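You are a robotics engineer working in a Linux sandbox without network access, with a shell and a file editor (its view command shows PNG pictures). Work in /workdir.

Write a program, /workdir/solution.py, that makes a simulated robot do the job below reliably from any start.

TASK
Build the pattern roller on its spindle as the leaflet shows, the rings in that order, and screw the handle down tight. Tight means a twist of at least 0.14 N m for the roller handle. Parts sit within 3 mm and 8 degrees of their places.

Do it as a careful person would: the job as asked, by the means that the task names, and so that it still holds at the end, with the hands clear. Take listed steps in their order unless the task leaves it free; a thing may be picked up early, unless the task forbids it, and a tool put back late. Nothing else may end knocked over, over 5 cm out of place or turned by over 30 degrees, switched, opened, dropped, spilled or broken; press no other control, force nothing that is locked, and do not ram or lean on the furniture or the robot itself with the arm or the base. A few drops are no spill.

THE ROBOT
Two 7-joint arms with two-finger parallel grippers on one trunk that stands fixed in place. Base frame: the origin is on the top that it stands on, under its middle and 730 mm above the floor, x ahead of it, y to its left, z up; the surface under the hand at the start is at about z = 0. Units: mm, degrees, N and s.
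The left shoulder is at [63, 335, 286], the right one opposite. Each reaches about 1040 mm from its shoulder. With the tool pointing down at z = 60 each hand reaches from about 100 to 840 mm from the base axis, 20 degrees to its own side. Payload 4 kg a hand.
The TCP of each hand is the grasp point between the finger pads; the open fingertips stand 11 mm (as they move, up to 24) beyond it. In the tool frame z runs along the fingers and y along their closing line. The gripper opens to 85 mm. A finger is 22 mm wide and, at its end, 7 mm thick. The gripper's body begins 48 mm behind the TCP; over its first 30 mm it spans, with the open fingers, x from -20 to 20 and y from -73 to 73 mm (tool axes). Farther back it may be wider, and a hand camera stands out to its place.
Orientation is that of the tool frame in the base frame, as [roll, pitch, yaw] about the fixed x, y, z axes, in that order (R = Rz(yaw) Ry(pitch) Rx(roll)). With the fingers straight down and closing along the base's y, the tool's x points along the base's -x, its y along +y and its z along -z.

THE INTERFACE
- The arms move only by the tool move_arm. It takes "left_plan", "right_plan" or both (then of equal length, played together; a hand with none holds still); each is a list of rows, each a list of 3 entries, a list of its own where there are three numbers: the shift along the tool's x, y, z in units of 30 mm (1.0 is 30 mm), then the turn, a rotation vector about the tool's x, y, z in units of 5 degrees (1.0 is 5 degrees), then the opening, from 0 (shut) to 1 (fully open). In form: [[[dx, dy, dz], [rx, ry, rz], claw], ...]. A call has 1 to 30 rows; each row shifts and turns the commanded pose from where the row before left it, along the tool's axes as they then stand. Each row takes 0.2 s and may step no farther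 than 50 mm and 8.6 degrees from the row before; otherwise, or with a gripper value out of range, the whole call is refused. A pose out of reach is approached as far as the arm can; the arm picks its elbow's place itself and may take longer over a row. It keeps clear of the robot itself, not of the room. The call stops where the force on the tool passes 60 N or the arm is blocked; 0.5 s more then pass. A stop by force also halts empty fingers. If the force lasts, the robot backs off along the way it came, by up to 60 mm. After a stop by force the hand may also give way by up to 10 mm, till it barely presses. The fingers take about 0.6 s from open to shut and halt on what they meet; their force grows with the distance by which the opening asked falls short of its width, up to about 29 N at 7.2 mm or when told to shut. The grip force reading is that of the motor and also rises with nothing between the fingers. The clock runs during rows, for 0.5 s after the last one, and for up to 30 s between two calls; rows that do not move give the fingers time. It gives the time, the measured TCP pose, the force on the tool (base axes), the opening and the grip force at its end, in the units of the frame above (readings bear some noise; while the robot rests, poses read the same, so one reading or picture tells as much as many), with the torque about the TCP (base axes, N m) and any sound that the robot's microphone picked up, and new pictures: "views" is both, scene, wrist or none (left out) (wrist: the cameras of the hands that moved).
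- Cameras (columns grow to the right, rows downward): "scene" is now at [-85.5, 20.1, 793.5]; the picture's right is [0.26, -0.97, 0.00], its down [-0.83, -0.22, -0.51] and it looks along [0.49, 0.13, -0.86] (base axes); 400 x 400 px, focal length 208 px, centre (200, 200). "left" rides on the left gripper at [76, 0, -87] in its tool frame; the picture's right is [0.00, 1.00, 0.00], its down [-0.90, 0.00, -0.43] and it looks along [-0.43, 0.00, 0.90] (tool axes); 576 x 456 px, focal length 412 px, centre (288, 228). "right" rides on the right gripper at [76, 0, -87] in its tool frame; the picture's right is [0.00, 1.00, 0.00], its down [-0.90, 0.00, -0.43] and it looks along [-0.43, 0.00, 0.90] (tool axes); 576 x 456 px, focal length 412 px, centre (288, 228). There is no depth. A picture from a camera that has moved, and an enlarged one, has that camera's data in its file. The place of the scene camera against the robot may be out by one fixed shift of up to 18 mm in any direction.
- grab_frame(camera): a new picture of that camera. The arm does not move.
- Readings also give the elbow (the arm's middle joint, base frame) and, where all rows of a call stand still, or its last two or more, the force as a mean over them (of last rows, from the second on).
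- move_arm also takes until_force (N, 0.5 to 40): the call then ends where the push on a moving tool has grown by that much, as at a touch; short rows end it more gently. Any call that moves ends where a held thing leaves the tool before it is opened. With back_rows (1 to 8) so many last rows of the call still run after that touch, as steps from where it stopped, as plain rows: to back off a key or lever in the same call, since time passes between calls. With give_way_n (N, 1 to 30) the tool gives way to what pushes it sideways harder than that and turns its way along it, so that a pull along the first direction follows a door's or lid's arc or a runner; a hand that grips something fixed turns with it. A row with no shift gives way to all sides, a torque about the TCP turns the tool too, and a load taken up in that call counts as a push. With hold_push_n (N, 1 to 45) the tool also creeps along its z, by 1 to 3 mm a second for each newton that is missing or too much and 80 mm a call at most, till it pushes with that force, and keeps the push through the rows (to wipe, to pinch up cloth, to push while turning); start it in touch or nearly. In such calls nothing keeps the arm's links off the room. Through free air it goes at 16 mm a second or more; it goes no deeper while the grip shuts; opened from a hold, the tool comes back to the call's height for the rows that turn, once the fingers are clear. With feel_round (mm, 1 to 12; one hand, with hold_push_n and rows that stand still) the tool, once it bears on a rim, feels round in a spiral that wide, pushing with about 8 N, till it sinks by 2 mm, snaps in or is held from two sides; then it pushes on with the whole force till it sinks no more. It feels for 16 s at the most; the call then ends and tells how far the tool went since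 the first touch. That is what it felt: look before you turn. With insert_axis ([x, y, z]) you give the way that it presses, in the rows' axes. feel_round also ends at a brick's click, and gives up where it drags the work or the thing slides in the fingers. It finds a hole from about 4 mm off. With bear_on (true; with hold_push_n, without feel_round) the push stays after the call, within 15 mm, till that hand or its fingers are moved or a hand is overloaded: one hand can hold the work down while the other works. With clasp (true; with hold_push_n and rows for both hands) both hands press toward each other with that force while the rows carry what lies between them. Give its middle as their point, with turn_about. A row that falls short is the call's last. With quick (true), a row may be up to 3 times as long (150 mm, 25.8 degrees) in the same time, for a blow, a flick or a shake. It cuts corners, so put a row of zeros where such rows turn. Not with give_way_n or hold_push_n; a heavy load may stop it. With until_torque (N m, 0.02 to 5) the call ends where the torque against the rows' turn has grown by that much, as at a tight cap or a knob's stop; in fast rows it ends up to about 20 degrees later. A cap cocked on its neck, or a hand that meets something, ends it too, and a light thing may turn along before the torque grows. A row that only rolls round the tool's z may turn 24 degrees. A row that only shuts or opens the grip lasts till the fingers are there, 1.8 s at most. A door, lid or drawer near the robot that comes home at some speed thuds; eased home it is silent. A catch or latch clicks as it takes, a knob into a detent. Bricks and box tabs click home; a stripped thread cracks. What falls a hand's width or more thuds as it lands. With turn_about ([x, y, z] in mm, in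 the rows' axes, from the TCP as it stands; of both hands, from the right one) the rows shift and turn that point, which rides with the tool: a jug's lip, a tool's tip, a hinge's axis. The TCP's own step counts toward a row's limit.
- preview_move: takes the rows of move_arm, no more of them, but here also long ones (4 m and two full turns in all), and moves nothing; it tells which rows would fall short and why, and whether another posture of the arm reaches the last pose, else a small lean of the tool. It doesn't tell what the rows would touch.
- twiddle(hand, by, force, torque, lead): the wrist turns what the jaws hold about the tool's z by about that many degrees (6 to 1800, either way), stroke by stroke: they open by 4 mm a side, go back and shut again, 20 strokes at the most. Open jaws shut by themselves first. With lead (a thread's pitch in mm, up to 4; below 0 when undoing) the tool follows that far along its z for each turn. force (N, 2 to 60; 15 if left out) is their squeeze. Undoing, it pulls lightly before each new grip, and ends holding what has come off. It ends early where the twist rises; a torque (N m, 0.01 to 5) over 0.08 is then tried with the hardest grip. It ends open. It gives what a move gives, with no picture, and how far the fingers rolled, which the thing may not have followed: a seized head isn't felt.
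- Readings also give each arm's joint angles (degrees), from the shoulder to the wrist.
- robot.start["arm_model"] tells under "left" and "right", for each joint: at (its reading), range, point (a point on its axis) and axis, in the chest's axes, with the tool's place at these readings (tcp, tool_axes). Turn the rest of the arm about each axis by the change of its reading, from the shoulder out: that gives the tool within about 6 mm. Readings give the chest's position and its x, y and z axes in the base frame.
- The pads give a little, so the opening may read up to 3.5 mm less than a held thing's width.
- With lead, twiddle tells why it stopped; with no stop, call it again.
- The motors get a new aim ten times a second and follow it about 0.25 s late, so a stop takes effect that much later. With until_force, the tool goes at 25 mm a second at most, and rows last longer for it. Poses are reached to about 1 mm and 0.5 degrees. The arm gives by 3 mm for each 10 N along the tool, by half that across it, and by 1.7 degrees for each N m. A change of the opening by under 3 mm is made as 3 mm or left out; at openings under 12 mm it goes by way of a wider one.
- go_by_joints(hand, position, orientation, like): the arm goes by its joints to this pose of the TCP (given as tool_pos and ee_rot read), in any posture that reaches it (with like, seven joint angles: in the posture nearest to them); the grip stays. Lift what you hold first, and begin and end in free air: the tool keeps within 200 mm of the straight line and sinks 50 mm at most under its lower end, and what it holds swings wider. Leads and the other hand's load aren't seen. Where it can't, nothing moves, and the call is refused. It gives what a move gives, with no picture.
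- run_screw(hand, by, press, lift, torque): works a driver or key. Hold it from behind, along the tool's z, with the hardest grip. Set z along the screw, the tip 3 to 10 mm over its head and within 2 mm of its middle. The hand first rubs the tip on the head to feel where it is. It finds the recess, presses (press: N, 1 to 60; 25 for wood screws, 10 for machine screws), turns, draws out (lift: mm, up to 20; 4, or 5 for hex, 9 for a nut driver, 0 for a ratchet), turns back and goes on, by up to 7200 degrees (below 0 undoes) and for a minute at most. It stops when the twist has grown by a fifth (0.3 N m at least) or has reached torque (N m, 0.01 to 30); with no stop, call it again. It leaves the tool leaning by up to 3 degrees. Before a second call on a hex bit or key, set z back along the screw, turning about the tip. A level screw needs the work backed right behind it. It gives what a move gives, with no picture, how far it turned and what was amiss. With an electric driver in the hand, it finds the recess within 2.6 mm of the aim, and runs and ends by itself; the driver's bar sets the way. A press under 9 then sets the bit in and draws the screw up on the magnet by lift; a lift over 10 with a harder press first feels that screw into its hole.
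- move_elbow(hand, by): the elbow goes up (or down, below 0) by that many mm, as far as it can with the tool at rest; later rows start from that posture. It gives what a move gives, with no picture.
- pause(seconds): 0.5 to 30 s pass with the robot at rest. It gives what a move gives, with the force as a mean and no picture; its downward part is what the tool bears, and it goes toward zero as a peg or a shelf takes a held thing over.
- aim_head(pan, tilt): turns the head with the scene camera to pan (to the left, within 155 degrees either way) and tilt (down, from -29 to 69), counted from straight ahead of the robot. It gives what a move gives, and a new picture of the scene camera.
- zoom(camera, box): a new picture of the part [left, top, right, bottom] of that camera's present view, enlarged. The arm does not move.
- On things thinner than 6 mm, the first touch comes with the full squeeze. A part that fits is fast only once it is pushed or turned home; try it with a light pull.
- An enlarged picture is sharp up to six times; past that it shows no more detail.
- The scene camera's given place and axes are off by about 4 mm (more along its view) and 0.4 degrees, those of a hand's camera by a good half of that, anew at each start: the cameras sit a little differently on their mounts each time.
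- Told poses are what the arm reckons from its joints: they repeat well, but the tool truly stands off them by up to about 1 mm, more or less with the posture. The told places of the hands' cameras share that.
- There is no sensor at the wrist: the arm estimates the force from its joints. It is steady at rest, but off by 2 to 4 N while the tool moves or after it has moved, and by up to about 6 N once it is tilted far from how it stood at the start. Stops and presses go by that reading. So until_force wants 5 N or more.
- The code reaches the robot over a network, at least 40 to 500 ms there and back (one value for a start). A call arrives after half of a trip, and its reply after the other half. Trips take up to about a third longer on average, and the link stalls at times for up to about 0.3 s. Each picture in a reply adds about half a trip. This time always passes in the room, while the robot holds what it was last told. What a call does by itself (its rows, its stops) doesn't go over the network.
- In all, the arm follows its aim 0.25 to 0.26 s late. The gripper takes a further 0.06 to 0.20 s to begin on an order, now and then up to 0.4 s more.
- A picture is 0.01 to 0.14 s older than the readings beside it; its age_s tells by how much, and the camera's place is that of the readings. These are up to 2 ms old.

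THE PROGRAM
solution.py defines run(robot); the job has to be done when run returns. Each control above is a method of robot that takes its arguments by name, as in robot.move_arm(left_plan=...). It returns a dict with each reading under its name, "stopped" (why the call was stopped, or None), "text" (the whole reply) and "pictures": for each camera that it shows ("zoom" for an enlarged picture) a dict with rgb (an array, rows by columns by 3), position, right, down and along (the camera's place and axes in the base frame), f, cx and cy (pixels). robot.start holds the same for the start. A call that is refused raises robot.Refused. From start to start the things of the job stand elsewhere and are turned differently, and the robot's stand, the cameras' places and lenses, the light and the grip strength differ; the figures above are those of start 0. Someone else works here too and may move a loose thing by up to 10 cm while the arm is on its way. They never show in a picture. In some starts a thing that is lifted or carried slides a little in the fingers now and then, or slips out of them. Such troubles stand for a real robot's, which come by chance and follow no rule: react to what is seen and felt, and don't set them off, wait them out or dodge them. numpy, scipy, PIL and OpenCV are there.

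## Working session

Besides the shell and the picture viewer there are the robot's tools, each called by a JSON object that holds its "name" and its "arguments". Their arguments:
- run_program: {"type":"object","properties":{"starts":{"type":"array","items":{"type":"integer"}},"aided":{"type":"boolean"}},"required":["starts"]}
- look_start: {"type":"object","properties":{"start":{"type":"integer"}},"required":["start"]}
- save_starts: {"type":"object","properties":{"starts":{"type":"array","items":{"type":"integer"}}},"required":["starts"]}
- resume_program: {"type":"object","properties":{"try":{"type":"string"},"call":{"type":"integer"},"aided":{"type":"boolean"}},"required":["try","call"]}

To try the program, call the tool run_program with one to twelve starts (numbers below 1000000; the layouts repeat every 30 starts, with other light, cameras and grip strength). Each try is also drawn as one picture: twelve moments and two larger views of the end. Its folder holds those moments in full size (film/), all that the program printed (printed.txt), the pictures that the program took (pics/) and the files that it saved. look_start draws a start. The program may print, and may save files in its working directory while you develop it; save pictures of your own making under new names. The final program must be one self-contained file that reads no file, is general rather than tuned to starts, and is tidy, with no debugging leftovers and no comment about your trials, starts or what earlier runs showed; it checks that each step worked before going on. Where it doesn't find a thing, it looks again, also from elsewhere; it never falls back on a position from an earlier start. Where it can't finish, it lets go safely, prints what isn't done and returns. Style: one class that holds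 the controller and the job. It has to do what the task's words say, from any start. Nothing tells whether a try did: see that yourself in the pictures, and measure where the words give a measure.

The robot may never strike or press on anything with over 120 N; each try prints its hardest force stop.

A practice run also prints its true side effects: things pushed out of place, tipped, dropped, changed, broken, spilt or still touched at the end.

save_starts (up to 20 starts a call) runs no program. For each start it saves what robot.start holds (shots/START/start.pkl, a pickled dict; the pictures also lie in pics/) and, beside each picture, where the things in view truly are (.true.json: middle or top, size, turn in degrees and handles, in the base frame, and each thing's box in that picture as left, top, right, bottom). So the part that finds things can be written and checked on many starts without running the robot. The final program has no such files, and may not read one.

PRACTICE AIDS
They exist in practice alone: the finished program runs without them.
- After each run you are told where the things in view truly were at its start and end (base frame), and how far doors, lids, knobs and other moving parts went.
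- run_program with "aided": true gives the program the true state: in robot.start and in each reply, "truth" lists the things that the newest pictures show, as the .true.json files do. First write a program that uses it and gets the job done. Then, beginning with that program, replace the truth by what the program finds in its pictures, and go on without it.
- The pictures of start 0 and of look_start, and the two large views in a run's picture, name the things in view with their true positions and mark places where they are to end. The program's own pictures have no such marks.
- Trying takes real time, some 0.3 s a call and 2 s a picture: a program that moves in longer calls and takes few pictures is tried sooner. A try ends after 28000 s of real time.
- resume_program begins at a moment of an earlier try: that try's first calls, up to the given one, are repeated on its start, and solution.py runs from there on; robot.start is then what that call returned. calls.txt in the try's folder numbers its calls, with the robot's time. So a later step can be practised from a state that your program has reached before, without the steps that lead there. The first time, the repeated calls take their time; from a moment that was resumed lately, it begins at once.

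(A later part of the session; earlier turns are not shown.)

```bash
cd /workdir && sed -n 1,420p solution.py
```

```text
"""Builds the pattern roller on its spindle and screws the handle down.

The hand cameras find the board and the parts by colour, and edge models fitted to enlarged pictures
give their poses. Each part is gripped where the hand has room, measured again between the fingers
and threaded onto the spindle under a force guard. The handle goes from one hand to the other, hole
downward, and is turned till the wrist feels it tight.

Units are mm, degrees and N. A pose is a 4 x 4 matrix; a part's own z is its axis.
"""
from collections import namedtuple
from functools import lru_cache, partial
from itertools import product
from types import SimpleNamespace

import cv2
import numpy as np
from scipy import ndimage
from scipy.spatial.transform import Rotation

# Colour limits are logarithms of red/green, blue/green and brightness, relative to the board's wood.
Kind = namedtuple("Kind", "name width height colours")
BLUE = Kind("blue guide ring", 58, 10, (((-3, 0.33, -1.5), (-0.33, 3, 3)),))
GREEN = Kind("green guide ring", 52, 10, (((-3, -3, -1.5), (-0.3, 0.05, 3)),))
LEAF = Kind("leaf pattern ring", 46, 15, (((0.32, -0.4, -1.5), (3, 0.15, 3)),))
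WAVE = Kind("wave pattern ring", 46, 15, (((0.1, 0.42, -1.5), (3, 3, 3)),))
DAISY = Kind("daisy pattern ring", 46, 15, (((-0.2, 0.06, -0.3), (0.03, 0.25, 3)),
                                            ((-0.25, 0.06, 0.3), (0.03, 0.4, 3))))
COLLAR = Kind("brass collar", 34, 10, (((-0.25, -3, -1.5), (0.32, -0.42, 3)),
                                       ((-0.25, -3, 0.25), (0.0, -0.04, 3))))
HANDLE = Kind("roller handle", 24, 68, (((0.06, -0.32, -1.5), (0.32, 0.2, -0.1)),
                                        ((0.09, -0.05, -0.1), (0.32, 0.2, 0.15))))
RINGS = (BLUE, GREEN, LEAF, WAVE, DAISY)
KINDS = (*RINGS, COLLAR, HANDLE)
LEAFLET_ORDER = (BLUE, LEAF, DAISY, WAVE, LEAF, DAISY, WAVE, BLUE, COLLAR)

BOARD, BLOCK, LEAFLET = (280, 440, 12), (80, 80, 67), (135, 420, 265)
FLANGE_TOP, BAR_TOP, TIP = 91, 198, 225
THREAD_START = 217  # the height of the handle's foot where it meets the thread
TIGHT = 0.38        # N m: well over the 0.14 asked for, well under what would turn the board

SIDE = {"left": 1, "right": -1}
OTHER = {"left": "right", "right": "left"}
DOWN = np.diag([-1.0, 1.0, -1.0])
TRUNK = ((0, 0, 50, 900), (60, 330, 62, 350), (60, -330, 62, 350))     # the robot's posts: x, y, radius, top
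CRUISE = 310        # the TCP's height on the way, clear of the spindle and the leaflet
SQUEEZE = 12        # how far under a part's width the jaws are told to close
HANDOVER = (400, 0, 360)
# Places to look from, as x, y, z and yaw of the left hand; the right hand's are mirrored.
LOOKOUTS = ((250, 230, 520, 0), (420, 170, 480, 180), (300, 250, 480, 90), (400, 200, 480, 20), (230, 130, 480, 180))

CELL = 2.0          # the floor plan's cell; parts are drawn into it as seen at PLAN_HEIGHT
PLAN_HEIGHT = 22
GRID = np.stack(np.meshgrid(np.arange(0, 720, CELL), np.arange(-520, 620, CELL), indexing="ij"), axis=-1)
X, Y, Z = np.eye(3)


# ---------------------------------------------------------------- poses

def unit(v):
    return v / np.linalg.norm(v, axis=-1, keepdims=True)


def turn(axis, degrees):
    return Rotation.from_rotvec(np.radians(degrees) * np.asarray(axis, float)).as_matrix()


def pose(p=(0, 0, 0), R=np.eye(3)):
    T = np.eye(4)
    T[:3, :3], T[:3, 3] = R, p
    return T


def carry(T, points):
    return np.asarray(points, float) @ T[:3, :3].T + T[:3, 3]


def nudge(T, step):
    """T moved by step[:3] and turned by the rotation vector step[3:] (radians), in its own axes."""
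    return T @ pose(step[:3], Rotation.from_rotvec(step[3:]).as_matrix())


def offset(A, B):
    """The step that nudges pose A to pose B."""
    D = np.linalg.inv(A) @ B
    return np.r_[D[:3, 3], Rotation.from_matrix(D[:3, :3]).as_rotvec()]


def at_height(T, z):
    return pose((T[0, 3], T[1, 3], z), T[:3, :3])


def heading(T):
    """Degrees from the base's x to the pose's, seen from above."""
    return np.degrees(np.arctan2(T[1, 0], T[0, 0]))


def lean(direction):
    """Degrees between a direction's line and the vertical."""
    return np.degrees(np.arccos(min(abs(direction[2]), 1)))


# ---------------------------------------------------------------- the robot's build

def posture(hand, T):
    """Joint angles that reach T with the elbow up."""
    side, upper, lower = -SIDE[hand], 420.8, 314.4
    wrist = carry(T, (0, 0, -309.5)) - (60, -330 * side, 285.8)
    swing, reach = np.degrees(np.arctan2(wrist[1], wrist[0])), np.clip(np.linalg.norm(wrist), 110, 735)
    elbow = 180 - np.degrees(np.arccos((upper ** 2 + lower ** 2 - reach ** 2) / (2 * upper * lower)))
    shoulder = np.degrees(np.arctan2(np.hypot(*wrist[:2]), wrist[2])
                          - np.arccos((upper ** 2 + reach ** 2 - lower ** 2) / (2 * upper * reach)))
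    forearm = turn(Z, swing) @ turn(Y, shoulder + elbow)
    twist, bend, roll = Rotation.from_matrix(forearm.T @ T[:3, :3]).as_euler("ZYZ", degrees=True)
    return np.array([side * swing, shoulder, 0, elbow, -side * twist, bend, -side * roll % 360 - 180])


def reachable(hand, T):
    joints = posture(hand, T)
    return joints[3] > 15 and np.all(abs(joints) < (170, 120, 170, 143, 150, 113, 165))


def with_wrist(hand, T, angle):
    """T rolled about the tool's z so that the last joint stands at this angle."""
    return T @ pose(R=turn(Z, SIDE[hand] * (angle - posture(hand, T)[6])))


def upright(hand, p, yaw, limit=160):
    """The tool pointing down at p, as near to this yaw as the wrist allows."""
    T = pose(p, turn(Z, yaw) @ DOWN)
    return with_wrist(hand, T, np.clip(posture(hand, T)[6], -limit, limit))


def fingertip(gap):
    """How far the fingertips stand beyond the TCP at this opening."""
    return np.sqrt(57.15 ** 2 - (gap / 2 - 6) ** 2) - 33


@lru_cache
def hand_surface(gap):
    """Points on the outside of the hand, in the tool's axes."""
    def block(*spans):
        return np.array(list(product(*(np.linspace(a, b, int((b - a) / step) + 2) for a, b, step in spans))))

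    tip, half = fingertip(gap), gap / 2
    finger = np.array([(11, half + 7, tip), (11, half + 13, tip - 7), (11, half + 16, tip - 25),
                       (19, half + 27, tip - 38), (20, half + 32, tip - 50), (20, 69, -80), (30, 45, -100)])
    outside = np.column_stack([np.interp(np.arange(0, 6.1, 1 / 3), range(7), column) for column in finger.T])
    inside = np.array([(w, min(half, y), z) for w, y, z in outside])
    points = [np.vstack([outside, inside, (outside + inside) / 2]) * (x, y, 1) for x in (-1, 0, 1) for y in (-1, 1)]
    points += [circle(38 + 7 * (z < -240), z, 20)[0] for z in range(-95, -330, -20)]
    points += [block((-20, 20, 5), (-25, 25, 5), (-49, -48, 9)), block((-20, 20, 40), (-25, 25, 5), (-90, -55, 8)),
               block((-55, -31, 12), (-25, 25, 9), (-121, -83, 13)), block((40, 96, 12), (-15, 15, 9), (-115, -83, 16)),
               block((40, 78, 20), (-48, 48, 12), (-166, -141, 25))]
    return np.vstack(points)


def box_distance(points, size):
    """Distance of points from a box that stands on the origin."""
    beyond = abs(points - size[2] / 2 * Z) - np.divide(size, 2)
    return np.linalg.norm(np.maximum(beyond, 0), axis=1) + np.minimum(beyond.max(axis=1), 0)


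def post_distance(points, posts):
    """Distance of points from the nearest of some upright cylinders (x, y, radius, top)."""
    posts = np.array(posts, float)
    aside = np.linalg.norm(points[:, None, :2] - posts[:, :2], axis=2) - posts[:, 2]
    return np.maximum(aside, points[:, 2:] - posts[:, 3]).min(axis=1)


# ---------------------------------------------------------------- pictures

def make_view(picture):
    axes = np.column_stack([picture[k] for k in ("right", "down", "along")])
    told = pose(picture["position"], Rotation.from_matrix(axes).as_matrix())
    log = np.log(cv2.GaussianBlur(picture["rgb"].astype(np.float32), (0, 0), 0.9) + 8)
    tone = np.dstack([log[..., 0] - log[..., 1], log[..., 2] - log[..., 1], log.mean(axis=2)])
    return SimpleNamespace(told=told, cam=told, f=picture["f"], tone=tone, size=np.array(tone.shape[1::-1]),
                           centre=np.array([picture["cx"], picture["cy"]]) - 0.5)


def project(view, points):
    q = carry(np.linalg.inv(view.cam), points)
    return view.centre + view.f * q[..., :2] / np.maximum(q[..., 2:], 1)


def along_sight(view, point, z):
    """The point at height z that the camera sees in line with the given one."""
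    eye = view.cam[:3, 3]
    return eye + (point - eye) * (z - eye[2]) / (point[2] - eye[2])


def sample(image, pixels, unseen=None):
    pixels = np.asarray(pixels, np.float32)
    border = {"borderMode": cv2.BORDER_REPLICATE} if unseen is None else {"borderValue": unseen}
    return cv2.remap(image.astype(np.float32, copy=False), pixels[..., 0], pixels[..., 1], cv2.INTER_LINEAR, **border)


def outline(view, points):
    """Mask of the pixels that the convex hull of the points covers."""
    mask = np.zeros(view.tone.shape[:2], np.uint8)
    cv2.fillConvexPoly(mask, cv2.convexHull(np.clip(project(view, points), -1e4, 1e4).round().astype(np.int32)), 1)
    return mask > 0


def coloured(view, kind):
    tone = view.tone - view.wood
    return np.any([np.all((tone > low) & (tone < high), axis=-1) for low, high in kind.colours], axis=0)


# ---------------------------------------------------------------- edge models
# A model takes the camera's place in its own axes and gives points and directions of the edges in sight.

def circle(radius, z, count):
    a = (np.arange(count) + 0.5) * 2 * np.pi / count
    out = np.column_stack([np.cos(a), np.sin(a), 0 * a])
    return radius * out + z * Z, np.cross(Z, out)


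def line(a, b, count):
    a, b = np.array(a, float), np.array(b, float)
    return a + np.linspace(0.08, 0.92, count)[:, None] * (b - a), np.tile(unit(b - a), (count, 1))


def rectangle(depth, width, z, count):
    ends = [(x * depth / 2, y * width / 2, z) for x, y in ((1, 1), (-1, 1), (-1, -1), (1, -1))]
    return join(*(line(ends[i - 1], ends[i], count) for i in range(4)))


def join(*edges):
    return tuple(np.vstack(part) for part in zip(*edges))


def keep(edge, wanted):
    return edge[0][wanted], edge[1][wanted]


def unhidden(edge, eye, radius, top):
    """The part of a level edge that a post on the z axis does not hide."""
    start = edge[0][:, :2]
    run = (eye[:2] - start) * (top - edge[0][:, 2:]) / (eye[2] - edge[0][:, 2:])
    nearest = np.clip(-np.sum(start * run, axis=1) / np.sum(run * run, axis=1), 0, 1)
    return keep(edge, np.linalg.norm(start + nearest[:, None] * run, axis=1) > radius)


def corners(size):
    return np.array(list(product((-0.5, 0.5), (-0.5, 0.5), (0, 1)))) * size


@lru_cache
def part_hull(kind):
    if kind is HANDLE:
        return corners((kind.width, kind.width, kind.height)) - kind.height / 2 * Z
    return np.vstack([circle(kind.width / 2, z * kind.height / 2, 24)[0] for z in (-1, 1)])


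def ring_edges(kind, eye):
    face = np.copysign(kind.height / 2 - 0.3, eye[2])
    foot = circle(kind.width / 2 - 0.1, -face, 60)
    facing = np.sum(unit(foot[0] * (1, 1, 0)) * unit(eye - foot[0]), axis=1) > 0.05
    hole = [circle(4.4, face, 20)] if kind is COLLAR else []
    return join(circle(kind.width / 2 - 0.1, face, 90), keep(foot, facing), *hole)


def handle_edges(eye, rounding=2.0):
    half = part_hull(HANDLE).max(axis=0) - rounding - 0.25      # a dark thing shows a little smaller than it is
    found = []
    for axis, signs in product(range(3), product((-1, 1), repeat=2)):
        along, corner = np.eye(3)[axis], np.insert(signs, axis, 0)
        sight = eye - corner * half
        for side in (-1, 1):
            out = unit(side * unit(np.cross(along, sight)) + rounding * sight / (sight @ sight))
            if np.all(np.delete(out * corner, axis) > 0):
                middle = corner * half + rounding * out
                found.append(line(middle - half * along, middle + half * along, int(half[axis]) + 4))
    return join(*found)


def part_edges(kind):
    return handle_edges if kind is HANDLE else partial(ring_edges, kind)


def spindle_edges(level, eye):
    front = unit(eye * (1, 1, 0))
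    flank, chamfer = 3.9 * np.cross(Z, front), circle(3.9, TIP - 1.1, 24)
    edges = [circle(3.04, TIP, 24), keep(chamfer, chamfer[0] @ front < 0)]
    edges += [line(side * flank + max(level, BAR_TOP) * Z, side * flank + (TIP - 1) * Z, 8) for side in (-1, 1)]
    if level < BAR_TOP:
        edges.append(unhidden(rectangle(13.6, 13.6, BAR_TOP + 0.3, 8), eye, 4.5, TIP))
        edges += [line((x, y, level), (x, y, BAR_TOP), 1 + (BAR_TOP - level) // 14)
                  for x, y in product((-6.8, 6.8), repeat=2) if max(eye[0] * x, eye[1] * y) > 49]
    if level == FLANGE_TOP:
        edges.append(unhidden(circle(16.9, FLANGE_TOP - 1, 48), eye, 9.5, BAR_TOP))
        edges.append(unhidden(rectangle(79.6, 79.6, BLOCK[2], 10), eye, 14, TIP))
    return edges


def stack_edges(stack, eye):
    """The spindle with these parts on it: the rim of the top ring, and what shows of bar and stud."""
    tops = FLANGE_TOP + np.cumsum([kind.height for kind in stack], dtype=int)
    rims = [circle(kind.width / 2 - 0.1, top - 0.3, 60) for kind, top in zip(stack, tops) if kind in RINGS]
    return join(*rims[-1:], *([] if HANDLE in stack else spindle_edges(max(tops, default=FLANGE_TOP), eye)))


def edge_profiles(view, T, edges, reach):
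    """Colour contrast across a model's edges, up to `reach` mm to either side of them."""
    eye = carry(np.linalg.inv(T), view.cam[:3, 3])
    points, along = edges(eye)
    normals = unit(np.cross(along, points - eye))
    at = project(view, carry(T, points))
    tangent = unit(project(view, carry(T, points + along)) - at + 1e-9)
    across = project(view, carry(T, points + normals)) - at
    across -= tangent * np.sum(across * tangent, axis=1, keepdims=True)
    scale = np.clip(np.median(np.linalg.norm(across, axis=1)), 0.3, 30)
    steps = np.arange(-int(reach * scale) - 3, int(reach * scale) + 4) / scale
    pixels = at[:, None] + steps[:, None] * across[:, None]
    tones = sum(sample(view.tone, pixels + shift * tangent[:, None]) for shift in (-2, 0, 2)) / 3
    contrast = np.linalg.norm((tones[:, 2:] - tones[:, :-2]) * (2, 1.5, 1), axis=2)
    seen = np.all((at > 2) & (at < view.size - 3), axis=1)
    return points, normals, steps[1:-1], contrast * seen[:, None]


def find_edges(view, T, edges, reach):
    """For each point of a model: how far off along its normal the picture's edge is, and how clear."""
    points, normals, steps, contrast = edge_profiles(view, T, edges, reach)
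    inner = contrast[:, 1:-1]
    clear = inner / (inner + 0.12) * ((inner >= contrast[:, :-2]) & (inner > contrast[:, 2:]))
    best = np.argmax(clear * np.exp(-0.5 * (steps[1:-1] / (0.7 * reach)) ** 2), axis=1)
    rows = np.arange(len(best))
    a, b, c = (contrast[rows, best + i] for i in range(3))
    shift = np.clip((a - c) / np.minimum(2 * (a - 2 * b + c), -1e-6), -0.5, 0.5)
    return points, normals, steps[best + 1] + shift * (steps[1] - steps[0]), clear[rows, best]


def fit(views, edges, guess, spread, axes=np.eye(3), reach=4.0, finest=0.6, mount=None):
    """Fit a model to pictures; gives its pose, a score from 0 to 1 and the camera's mount.

    `spread` says how unsure the guess is along and about `axes`. If `mount`, the camera's offset from
    its told place, is given, that is refined as well.
    """
    T, into = guess, np.kron(np.eye(2), axes.T @ guess[:3, :3])
    units = np.repeat((1, np.pi / 180), 3)
    trust = np.zeros((12, 12))
    trust[:6, :6] = into.T @ np.diag((units * spread) ** -2.0) @ into
    trust[6:, 6:] = np.diag((units * (3, 3, 4, 0.25, 0.25, 0.25)) ** -2.0)
    for width in (*np.geomspace(reach, finest, 9), finest, finest):
        info, marks = trust.copy(), []
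        pull = -trust @ np.r_[offset(guess, T), np.zeros(6) if mount is None else mount]
        for view in views:
            if mount is not None:
                view.cam = nudge(view.told, mount)
            points, normals, miss, clear = find_edges(view, T, edges, width)
            J = np.hstack([normals, np.cross(points, normals), np.zeros((len(points), 6))])
            if mount is not None:
                seen = np.linalg.inv(view.cam) @ T
                towards = normals @ seen[:3, :3].T
                J[:, 6:] = -np.hstack([towards, np.cross(carry(seen, points), towards)])
            weight = (2 * clear / width) ** 2 / (1 + (miss / (0.4 * width)) ** 2)
            info, pull = info + J.T @ (J * weight[:, None]), pull + J.T @ (miss * weight)
            marks.append(np.mean(clear * np.exp(-0.5 * (miss / (0.6 * finest)) ** 2)))
        step = np.linalg.solve(info, pull)
        T, mount = nudge(T, step[:6]), None if mount is None else mount + step[6:]
    return T, np.mean(marks), mount


def best_fit(views, edges, guesses, spread, **options):
    return max((fit(views, edges, guess, spread, **options)[:2] for guess in guesses), key=lambda found: found[1])


def colour_match(view, kind, T):
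    """The share of the part's outline that has the kind's colour."""
    inside = outline(view, carry(T, part_hull(kind)))
    return coloured(view, kind)[inside].mean() if inside.any() else 0.0


def square_up(view, kind, T):
    """T turned about the ring's axis so that its x and y run along the sides of the square hole."""
    face = np.copysign(kind.height / 2 - 0.5, carry(np.linalg.inv(T), view.cam[:3, 3])[2])
    angles, marks = np.arange(-45, 45, 0.5), []
    for angle in angles:
        contrast = edge_profiles(view, T @ pose(R=turn(Z, angle)), lambda eye: rectangle(16, 16, face, 14), 1.2)[3]
        marks.append((contrast / (contrast + 0.2)).reshape(4, 14, -1).mean(axis=1).max(axis=1).mean())
    return T @ pose(R=turn(Z, angles[ndimage.gaussian_filter1d(marks, 3, mode="wrap").argmax()]))


def floor_under(points, board):
    """Height of the table, the board or the block under each point."""
    aside = abs(carry(np.linalg.inv(board), points)[:, :2])
    return np.max([np.all(aside < np.divide(size[:2], 2) - 3, axis=1) * size[2] for size in (BOARD, BLOCK)], axis=0)


def likely_poses(views, kind, spot, turns, floors, count):
    """The few poses near a spot of the floor plan, resting on these floors, whose edges best suit the pictures."""
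    shifts = np.array(list(product(range(-20, 21, 2), range(-20, 21, 2), [0])))
    maps, found = [], []
    for view in views:
        scale = view.f / view.cam[2, 3]
        slope = np.linalg.norm(np.multiply(np.gradient(view.tone, axis=(0, 1)), (4, 3, 2)), axis=(0, 3))
        widened = ndimage.maximum_filter(slope / (slope + 0.12), int(1.5 * scale) + 1)
        maps.append(ndimage.gaussian_filter(widened, scale))
    for R, floor in product(turns, floors):
        T = pose(along_sight(views[0], np.r_[spot, PLAN_HEIGHT], floor - (part_hull(kind) @ R[2]).min()), R)
        marks = 0
        for view, image in zip(views, maps):
            points = carry(T, part_edges(kind)(carry(np.linalg.inv(T), view.cam[:3, 3]))[0])
            marks += sample(image, project(view, points + shifts[:, None]), 0).mean(axis=1)
        found.append((marks.max(), pose(shifts[marks.argmax()]) @ T))
    return [T for _, T in sorted(found, key=lambda entry: -entry[0])[:count]]


def locate(views, kind, spot, board):
    """Pose of a loose part that the first view shows near this spot of the floor plan, or None.

    The part is taken to lie flat unless a leaning pose suits the two views clearly better.
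    """
    edges = part_edges(kind)
    if kind is HANDLE:
        flat = [turn(Z, swing) @ turn(Y, 90) for swing in range(0, 180, 5)]
        leaning = [R @ turn(axis, dip) for R in flat[::2] for axis in (Y, Z) for dip in (-18, 18)]
        flat += [turn(Z, swing) for swing in range(0, 90, 10)]
    else:
```

```bash
cd /workdir && sed -n 420,830p solution.py
```

```text
    else:
        flat = [np.eye(3)]
        leaning = [turn(Z, swing) @ turn(Y, dip) for dip in (20, 35, 60, 90) for swing in range(0, 360, 30)]
    for floors in ((0, BOARD[2]), (30, BLOCK[2])):
        guesses = [T for turns in (flat, leaning) for T in likely_poses(views, kind, spot, turns, floors, 10)]
        T, _ = best_fit(views, edges, guesses, (8, 8, 8, 10, 10, 10))
        tipped = [pose(T[:3, 3], turn(X, a) @ turn(Y, b) @ T[:3, :3]) for a, b in product(range(-12, 13, 6), repeat=2)]
        T, score = best_fit(views, edges, tipped, (8, 8, 8, 10, 10, 10), reach=1.5)
        lying = likely_poses(views, kind, spot, flat, floor_under([T[:3, 3]], board), 4)
        (first, a), (second, b) = (best_fit([view], edges, lying, (8, 8, 0.5, 0.1, 0.1, 10)) for view in views)
        if (a + b) / 2 > score - 0.09 and np.linalg.norm(first[:3, 3] - second[:3, 3]) < 2.5:
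            T, score = pose((first[:3, 3] + second[:3, 3]) / 2, first[:3, :3]), max(score, (a + b) / 2)
        distinct = kind in (COLLAR, HANDLE) and score > 0.55
        if distinct or (score > 0.43 and max(colour_match(view, kind, T) for view in views) > 0.35):
            return settle(views[0], kind, T, board)
    return None


def settle(view, kind, T, board):
    """The pose put at rest on what is nearly under it."""
    rim = carry(T, part_hull(kind))
    gap = (rim[:, 2] - floor_under(rim, board)).min()
    return pose(along_sight(view, T[:3, 3], T[2, 3] - gap), T[:3, :3]) if abs(gap) < 3 else T


def shows_hole(view, T):
    """Whether the end of the handle that faces the camera has the dark threaded hole."""
    face = np.copysign(HANDLE.height / 2, carry(np.linalg.inv(T), view.cam[:3, 3])[2])
    middle, rim = (np.median(sample(view.tone[..., 2], project(view, carry(T, circle(radius, face, 32)[0]))[None]))
                   for radius in (2.5, 8.5))
    return middle < rim - 0.25


# ---------------------------------------------------------------- the floor plan

def from_above(view, image, z, unseen=0):
    """An image that is aligned with the view, laid out on the floor plan at height z."""
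    return sample(image, project(view, np.insert(GRID, 2, z, axis=2)), unseen)


def disc(radius):
    return cv2.getStructuringElement(cv2.MORPH_ELLIPSE, (2 * int(radius / CELL) + 1,) * 2)


def best_match(plan, template, angles):
    """Score and pose of the place and heading at which a template suits a floor plan best."""
    size, shape = int(np.hypot(*template.shape)) // 2 * 2 + 1, np.array(template.shape[::-1])
    found = []
    for angle in angles:
        M = cv2.getRotationMatrix2D((shape - 1) / 2, angle, 1)
        M[:, 2] += (size - shape) / 2
        match = cv2.filter2D(plan, -1, cv2.warpAffine(template, M, (size, size)), borderType=cv2.BORDER_CONSTANT)
        peak = np.unravel_index(match.argmax(), match.shape)
        found.append((match[peak], pose((*GRID[peak], 0), turn(Z, angle))))
    return max(found, key=lambda entry: entry[0])


def find_board(views):
    """Pose of the board, a rectangle that is yellower than the table, or None."""
    wood = np.zeros(GRID.shape[:2], np.float32)
    for view in views:
        blue = from_above(view, view.tone[..., 1], BOARD[2], np.nan)
        seen = np.isfinite(blue) & (GRID[..., 0] < 560) & (abs(GRID[..., 1]) < 480)
        wood[seen] += np.clip((np.percentile(blue[seen], 80) - 0.17 - blue[seen]) / 0.08, -1, 1)
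    inside = np.ones((int(BOARD[0] / CELL), int(BOARD[1] / CELL)), np.float32)
    template = np.pad(inside, 8, constant_values=-1) / inside.size
    score, board = best_match(np.clip(wood, -1, 1), template, range(-88, 91, 4))
    if score < 0.5:
        return None
    return fit(views, lambda eye: rectangle(*BOARD, 30), board, (10, 10, 0.01, 0.01, 0.01, 5), reach=12, finest=3)[0]


def find_leaflet(views, board):
    """Pose of the leaflet's foot, a long bright edge behind the board, or None."""
    rise = np.zeros(GRID.shape[:2], np.float32)
    for view in views:
        light = from_above(view, view.tone[..., 2], 0, np.nan)
        rise[3:-3] = np.fmax(rise[3:-3], np.minimum(light[6:] - light[:-6], 0.4))
    behind = GRID[..., 0] - board[0, 3] - BOARD[0] / 2
    foot = np.ones((5, int(LEAFLET[1] / CELL)), np.float32)
    score, leaflet = best_match(rise * ((behind > 8) & (behind < 160)), foot / foot.size, range(-15, 16))
    return leaflet if score > 0.15 else None


def part_plan(view, kind):
    """Floor plan of where the view shows the kind's colour."""
    mask = coloured(view, kind)
    if kind is DAISY:
        light = np.uint8(np.clip(view.tone[..., 2] * 40, 0, 255))
        mask &= light > cv2.resize(cv2.medianBlur(light[::4, ::4], 41), tuple(view.size)) + 5.0
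    return from_above(view, mask, PLAN_HEIGHT) > 0.5


def find_blobs(plan, kind):
    """The patches in a floor plan that may be parts of this kind: fill, spot and heading of each."""
    mask = cv2.morphologyEx(np.uint8(plan), cv2.MORPH_OPEN, disc(3)).astype(np.float32)
    radius = 30 if kind is HANDLE else kind.width / 2
    area = kind.width * kind.height if kind is HANDLE else 0.87 * np.pi * radius ** 2
    found = []
    for _ in range(6):
        fill = cv2.filter2D(mask, -1, disc(radius).astype(np.float32)) * CELL ** 2 / area
        peak = np.unravel_index(fill.argmax(), fill.shape)
        if fill[peak] < 0.25:
            break
        patch = (np.linalg.norm(GRID - GRID[peak], axis=2) < 1.5 * radius) & (mask > 0)
        long = np.linalg.eigh(np.cov(GRID[patch].T))[1][:, 1]
        found.append(SimpleNamespace(fill=fill[peak], spot=GRID[patch].mean(axis=0),
                                     heading=np.degrees(np.arctan2(long[1], long[0]))))
        mask[patch] = 0
    return found


def grasp_options(kind, T):
    """Ways to grip a part, the plainest first: cost, tool pose, the part's width there and the opening."""
    if kind is HANDLE:
        turns = Rotation.create_group("O").as_matrix().round()
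        shifts = (0, 8, -8, 16, -16, 24, -24)
    else:
        turns = [turn(Z, swing) @ turn(X, flip) for swing in range(0, 360, 10) for flip in (0, 180)]
        shifts = (0, 5, -5)
    options = []
    for R, tilt in product(turns, range(-60, 61, 10)):
        tool = T @ pose(R=R @ turn(Y, tilt))
        if tool[2, 2] > -0.75:
            continue
        length, width, depth = np.ptp(part_hull(kind) @ R, axis=0).round()
        full = min(depth, 24)
        for shift, held, room in product(shifts, (full + 2, full - 1.5, full - 3, full - 4.5, full / 2), (14, 8)):
            if abs(shift) < length / 2 - 6:
                cost = (0.12 * abs(tilt) + 0.03 * lean(tool[:3, 2]) + 8 * abs(full - 1.5 - held) / full
                        + 0.15 * abs(shift) + 0.2 * (14 - room) + 8 * (abs(tilt) > 35) + 6 * (width > 60))
                reach = (held - depth / 2) * np.cos(np.radians(tilt)) - fingertip(width)
                options.append((cost, tool @ pose((shift, 0, reach)), width, width + room))
    return sorted(options, key=lambda option: option[0])


class RollerJob:
    """Moves the arms, keeps track of the scene and does the job step by step."""

    def __init__(self, robot):
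        self.robot = robot
        self.readings = dict(robot.start)
        self.aim = {hand: self.tool(hand) for hand in SIDE}
        self.opening = {hand: 1.0 for hand in SIDE}
        self.lens = {hand: make_view(robot.start["pictures"][hand]) for hand in SIDE}
        for hand, lens in self.lens.items():
            lens.told = np.linalg.inv(self.tool(hand)) @ lens.told
        self.mount = {hand: np.zeros(6) for hand in SIDE}
        self.out = set(SIDE)        # the hands that are not parked
        self.held = {}              # by hand: kind, width and pose in the tool of what it holds
        self.wood, self.spindle = {}, {}
        self.board = self.leaflet = None
        self.plans = {kind: np.zeros(GRID.shape[:2], bool) for kind in KINDS}
        self.stack = []
        self.begun = False          # whether the part in turn has been in a hand
        self.lost = False           # whether the spindle has gone from where it was measured
        self.refused = {hand: [] for hand in SIDE}      # places to which the arm found no way

    # ------------------------------------------------------------ the job

    def build(self):
        steps = [("finding the spindle", self.prepare)]
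        steps += [(kind.name, partial(self.add_ring, kind)) for kind in LEAFLET_ORDER]
        steps += [("setting the handle on", self.add_handle), ("tightening the handle", self.tighten),
                  ("seeing the handle seated", self.check_handle)]
        for index, (name, step) in enumerate(steps):
            if not self.attempt(name, step):
                print("Not done:", ", ".join(name for name, _ in steps[index:]))
                break
        else:
            print("The roller is built and its handle is tight.")
        for hand in list(self.out):
            self.attempt("clearing the hands", partial(self.park, hand))

    def attempt(self, name, step, tries=7):
        """Run a step; when it fails, free the hands and run it again."""
        for _ in range(tries):
            if not self.held and self.succeeds(name, step):
                return True
            for hand in (*self.out.difference(self.held), *reversed(self.held)):
                self.succeeds(f"freeing the {hand} hand", partial(self.free, hand))
            if self.lost and not self.held:
                self.succeeds("finding the board again", self.survey)
        return False

    def succeeds(self, name, step):
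        try:
            step()
        except (RuntimeError, ValueError, self.robot.Refused) as trouble:
            print(f"{name}: {trouble}")
            return False
        return True

    def prepare(self):
        self.survey()
        for hand in SIDE:
            self.calibrate(hand)

    def add_ring(self, kind):
        """Thread a ring or the collar onto the spindle and see it seated."""
        caught = self.on_spindle(self.active, kind) if self.begun else None
        if not self.seated(kind, caught):
            hand = self.pick(kind) if caught is None else self.grasp(kind, caught)
            if self.held[hand].tilt > 35:
                self.set_down(hand)
                hand = self.pick(kind)
            self.thread(hand)
            if not self.seated(kind, self.on_spindle(hand, kind)):
                raise RuntimeError("it is not seated on the stack")
        self.stack.append(kind)
        self.begun = False

    def add_handle(self):
        """Set the handle on the stud, hole downward, and start it on the thread."""
        if self.begun and self.on_spindle(self.active, HANDLE) is not None:
            return
        for _ in range(3):
            giver = self.pick(HANDLE)
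            part = self.held[giver].pose
            if abs(part[0, 2]) > np.cos(np.radians(12)) and abs(part[0, 3]) < 7:
                break
            self.set_down(giver)
        else:
            raise RuntimeError("it cannot be gripped by its middle")
        hand = self.hand_over(giver)
        self.thread(hand)
        self.twist(hand, 200, hold_push_n=5)
        self.release(hand, 46)

    def tighten(self):
        """Run the handle down stroke by stroke and turn it tight."""
        hand = self.active
        stands = self.on_spindle(hand, HANDLE)
        if stands is None:
            self.add_handle()
            raise RuntimeError("it had come off the stud")
        centre = carry(self.spindle[hand], (stands[2, 3] + 28) * Z)
        goal = min((pose(centre, turn(Z, heading(stands) + quarter) @ DOWN) for quarter in range(0, 360, 90)),
                   key=lambda T: abs(SIDE[hand] * posture(hand, T)[6] + 90))
        self.opening[hand] = 46 / 85
        self.travel(hand, pose(70 * Z) @ goal)
        self.guarded(hand, goal)
        idle = []
        for _ in range(16):
            idle.append(self.torque(hand))
            self.roll(hand, -90 * ((SIDE[hand] * self.wrist(hand) + 135) // 90))
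            self.align(hand, pose(centre, turn(Z, heading(self.aim[hand]) + 180) @ DOWN))
            idle.append(self.torque(hand))
            self.grip(hand, HANDLE.width - SQUEEZE)
            if abs(self.gap(hand) - HANDLE.width) > 5:
                raise RuntimeError("the jaws did not close on the handle")
            tight = self.twist(hand, 180, until_torque=0.3) and self.pull_tight(hand, np.median(idle))
            self.grip(hand, 46)
            if tight:
                return
        raise RuntimeError("it turns without getting tight")

    def pull_tight(self, hand, idle):
        """Turn on in small steps; whether the wrist comes to bear the full twist in two of them."""
        borne = 0
        for _ in range(10):
            self.roll(hand, 2, hold=2)
            borne += self.torque(hand) - idle > TIGHT
            if borne == 2:
                return True
        return False

    def check_handle(self):
        if not self.seated(HANDLE, self.on_spindle(self.active, HANDLE)):
            raise RuntimeError("it does not sit on the collar")

    # ------------------------------------------------------------ seeing

    @property
    def level(self):
        return FLANGE_TOP + sum(kind.height for kind in self.stack)

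    @property
    def active(self):
        return min(self.out or SIDE)

    def look(self, hand, at=None):
        """A picture from the hand's camera, enlarged on the given points if there are any."""
        lens = self.lens[hand]
        if at is None:
            picture = self.note(self.robot.grab_frame(camera=hand))["pictures"][hand]
        else:
            lens.cam = nudge(self.tool(hand) @ lens.told, self.mount[hand])
            pixels = project(lens, at)
            half = lens.size / 2 * np.clip(np.max(np.ptp(pixels, axis=0) / lens.size), 1 / 5, 1)
            middle = np.clip((pixels.min(axis=0) + pixels.max(axis=0)) / 2, half, lens.size - half)
            box = np.r_[middle - half, middle + half].tolist()
            picture = self.note(self.robot.zoom(camera=hand, box=box))["pictures"]["zoom"]
        view = make_view(picture)
        view.cam, view.wood = nudge(view.told, self.mount[hand]), self.wood.get(hand)
        return view

    def look_at(self, hand, kind, T, margin):
        hull = part_hull(kind)
        return self.look(hand, carry(T, hull + margin * unit(hull)))

    def overview(self, lookout):
        """A picture from each hand at this lookout."""
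        x, y, z, yaw = lookout
        for hand in sorted(SIDE, key=lambda hand: SIDE[hand] * self.tool(hand)[1, 3]):
            self.opening[hand] = 1.0
            self.travel(hand, upright(hand, (x, SIDE[hand] * y, z), SIDE[hand] * yaw), alone=False)
        return {hand: self.look(hand) for hand in SIDE}

    def survey(self):
        """Find the board and the leaflet, and draw the parts into the floor plans."""
        views = []
        for lookout in LOOKOUTS:
            views += self.overview(lookout).items()
            board = find_board([view for _, view in views])
            if board is not None:
                break
        else:
            raise RuntimeError("the board is not in sight")
        if self.spindle and np.linalg.norm(board[:3, 3] - self.board[:3, 3]) > 4:
            self.spindle = {hand: board.copy() for hand in SIDE}
        self.board, self.leaflet, self.lost = board, find_leaflet([view for _, view in views], board), False
        for hand in SIDE:
            tones = [view.tone[outline(view, carry(board, 0.95 * corners(BOARD))) & (view.tone[..., 2] > 3.8)]
                     for owner, view in views if owner == hand]
            if not sum(map(len, tones)):
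                raise RuntimeError(f"the {hand} camera does not show the board")
            self.wood[hand] = np.median(np.vstack(tones), axis=0)
        for hand, view in views:
            view.wood = self.wood[hand]
            self.draw(view)

    def draw(self, view):
        """Bring the floor plans up to date with what a whole picture shows."""
        fixed = [corners((88, 88, BLOCK[2] + 2)), corners((26, 26, TIP + 3)),
                 np.vstack([circle(33 if self.stack else 21, z, 16)[0] for z in (BLOCK[2], self.level + 2)])]
        fixed = [carry(self.board, points) for points in fixed]
        fixed += [np.vstack([circle(radius + 4, z, 16)[0] for z in (0, 280)]) + (x, y, 0) for x, y, radius, _ in TRUNK]
        hidden = np.any([outline(view, points) for points in fixed], axis=0)
        if self.leaflet is not None:
            stand = [(x, y, z) for x, z in ((-3, 0), (140, 270), (200, 0)) for y in (-222, 222)]
            hidden |= outline(view, carry(self.leaflet, stand))
        hidden[int(0.62 * view.size[1]):] = True    # the fingers
        seen = (from_above(view, ~hidden, PLAN_HEIGHT) > 0.99) & (GRID[..., 0] < self.board[0, 3] + 340)
        for kind in KINDS:
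            self.plans[kind][seen] = part_plan(view, kind)[seen]

    def forget(self, kind, spot):
        self.plans[kind][np.linalg.norm(GRID - spot, axis=2) < max(kind.width, kind.height) / 2 + 8] = False

    def calibrate(self, hand):
        """Measure the spindle and the camera's offset on the hand, from several sides."""
        def picture(p, yaw, back):
            self.travel(hand, upright(hand, p, yaw) @ pose((-back, 0, 0)))
            return self.look(hand, carry(self.board, np.vstack([corners((90, 90, 0)) + BLOCK[2] * Z,
                                                                corners((30, 30, 0)) + TIP * Z])))

        def measure(view, near):
            guesses = [near @ pose((x, y, 0)) for x, y in product(range(-8, 9, 4), repeat=2)]
            T, score = best_fit([view], edges, guesses, (3, 3, 3, 0.5, 0.5, 3))
            if score < 0.35:
                raise RuntimeError("the spindle is not on its block")
            return T

        edges = partial(stack_edges, ())
        views = [picture(carry(self.board, CRUISE * Z), 180, 55)]
        rough = measure(views[0], self.board)
        views += [picture(along_sight(views[0], carry(rough, TIP * Z), TIP) + 25 * Z, yaw, 0) for yaw in (90, 180, 270)]
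        # Each view sees the spindle at its true place less the camera's offset, which turns with the hand.
        x, y, *shift = np.linalg.lstsq(np.vstack([np.column_stack([X, Y, -view.told[:3, :3]]) for view in views]),
                                       np.concatenate([measure(view, rough)[:3, 3] for view in views]), rcond=None)[0]
        spindle, score, mount = fit(views, edges, pose((x, y, 0), rough[:3, :3]), (3, 3, 0.05, 0.5, 0.5, 3),
                                    mount=np.r_[shift, 0, 0, 0])
        if score < 0.45:
            raise RuntimeError("the pictures of the spindle do not agree")
        self.spindle[hand], self.mount[hand] = spindle, mount

    def track_spindle(self, hand, *extra):
        """Measure the top of the spindle anew, with these parts taken to be on it besides the stack."""
        spindle = self.spindle[hand]
        spots = [corners((30, 30, 40)) + (TIP - 38) * Z, circle(34, max(self.level - 10, 150), 12)[0]]
        view = self.look(hand, carry(spindle, np.vstack(spots)))
        for span in ((0,), range(-12, 13, 4)):
            guesses = [spindle @ pose((x, y, 0)) for x, y in product(span, repeat=2)]
            found, score = best_fit([view], partial(stack_edges, (*self.stack, *extra)), guesses,
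                                    (1.5, 1.5, 0.02, 0.02, 0.02, 1.5), reach=2.5)
            if score > 0.42:
                play = 1.5 if HANDLE in extra else 0        # then only a ring shows, and it has play on the bar
                if np.linalg.norm(found[:3, 3] - spindle[:3, 3]) > play:
                    self.spindle[hand] = found
                return
        self.lost = True
        raise RuntimeError("the spindle is not where it was")

    def viewpoint(self, spot):
        """The hand and tool pose from which to look at a spot of the floor plan."""
        inward, options = self.board[:2, 3] - spot, []
        for hand in SIDE:
            T = upright(hand, (*spot, CRUISE), np.degrees(np.arctan2(inward[1], inward[0])), limit=120)
            reach = np.linalg.norm(spot - (60, 330 * SIDE[hand]))
            cost = abs(reach - 400) - 100 * (hand in self.out) + 500 * (reach < 200)
            options.append((not self.can_reach(hand, T), cost, hand, T))
        return min(options)[2:]

    def inspect(self, kind, spot):
        """Look at a loose part from two sides; gives its pose, or None if it is not there."""
        self.forget(kind, spot)
        hand, middle = self.viewpoint(spot)
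        swing = 40 * SIDE[hand] * np.copysign(1, posture(hand, middle)[6] - self.wrist(hand))
        self.travel(hand, middle @ pose(R=turn(Z, -swing)))
        self.draw(self.look(hand))
```

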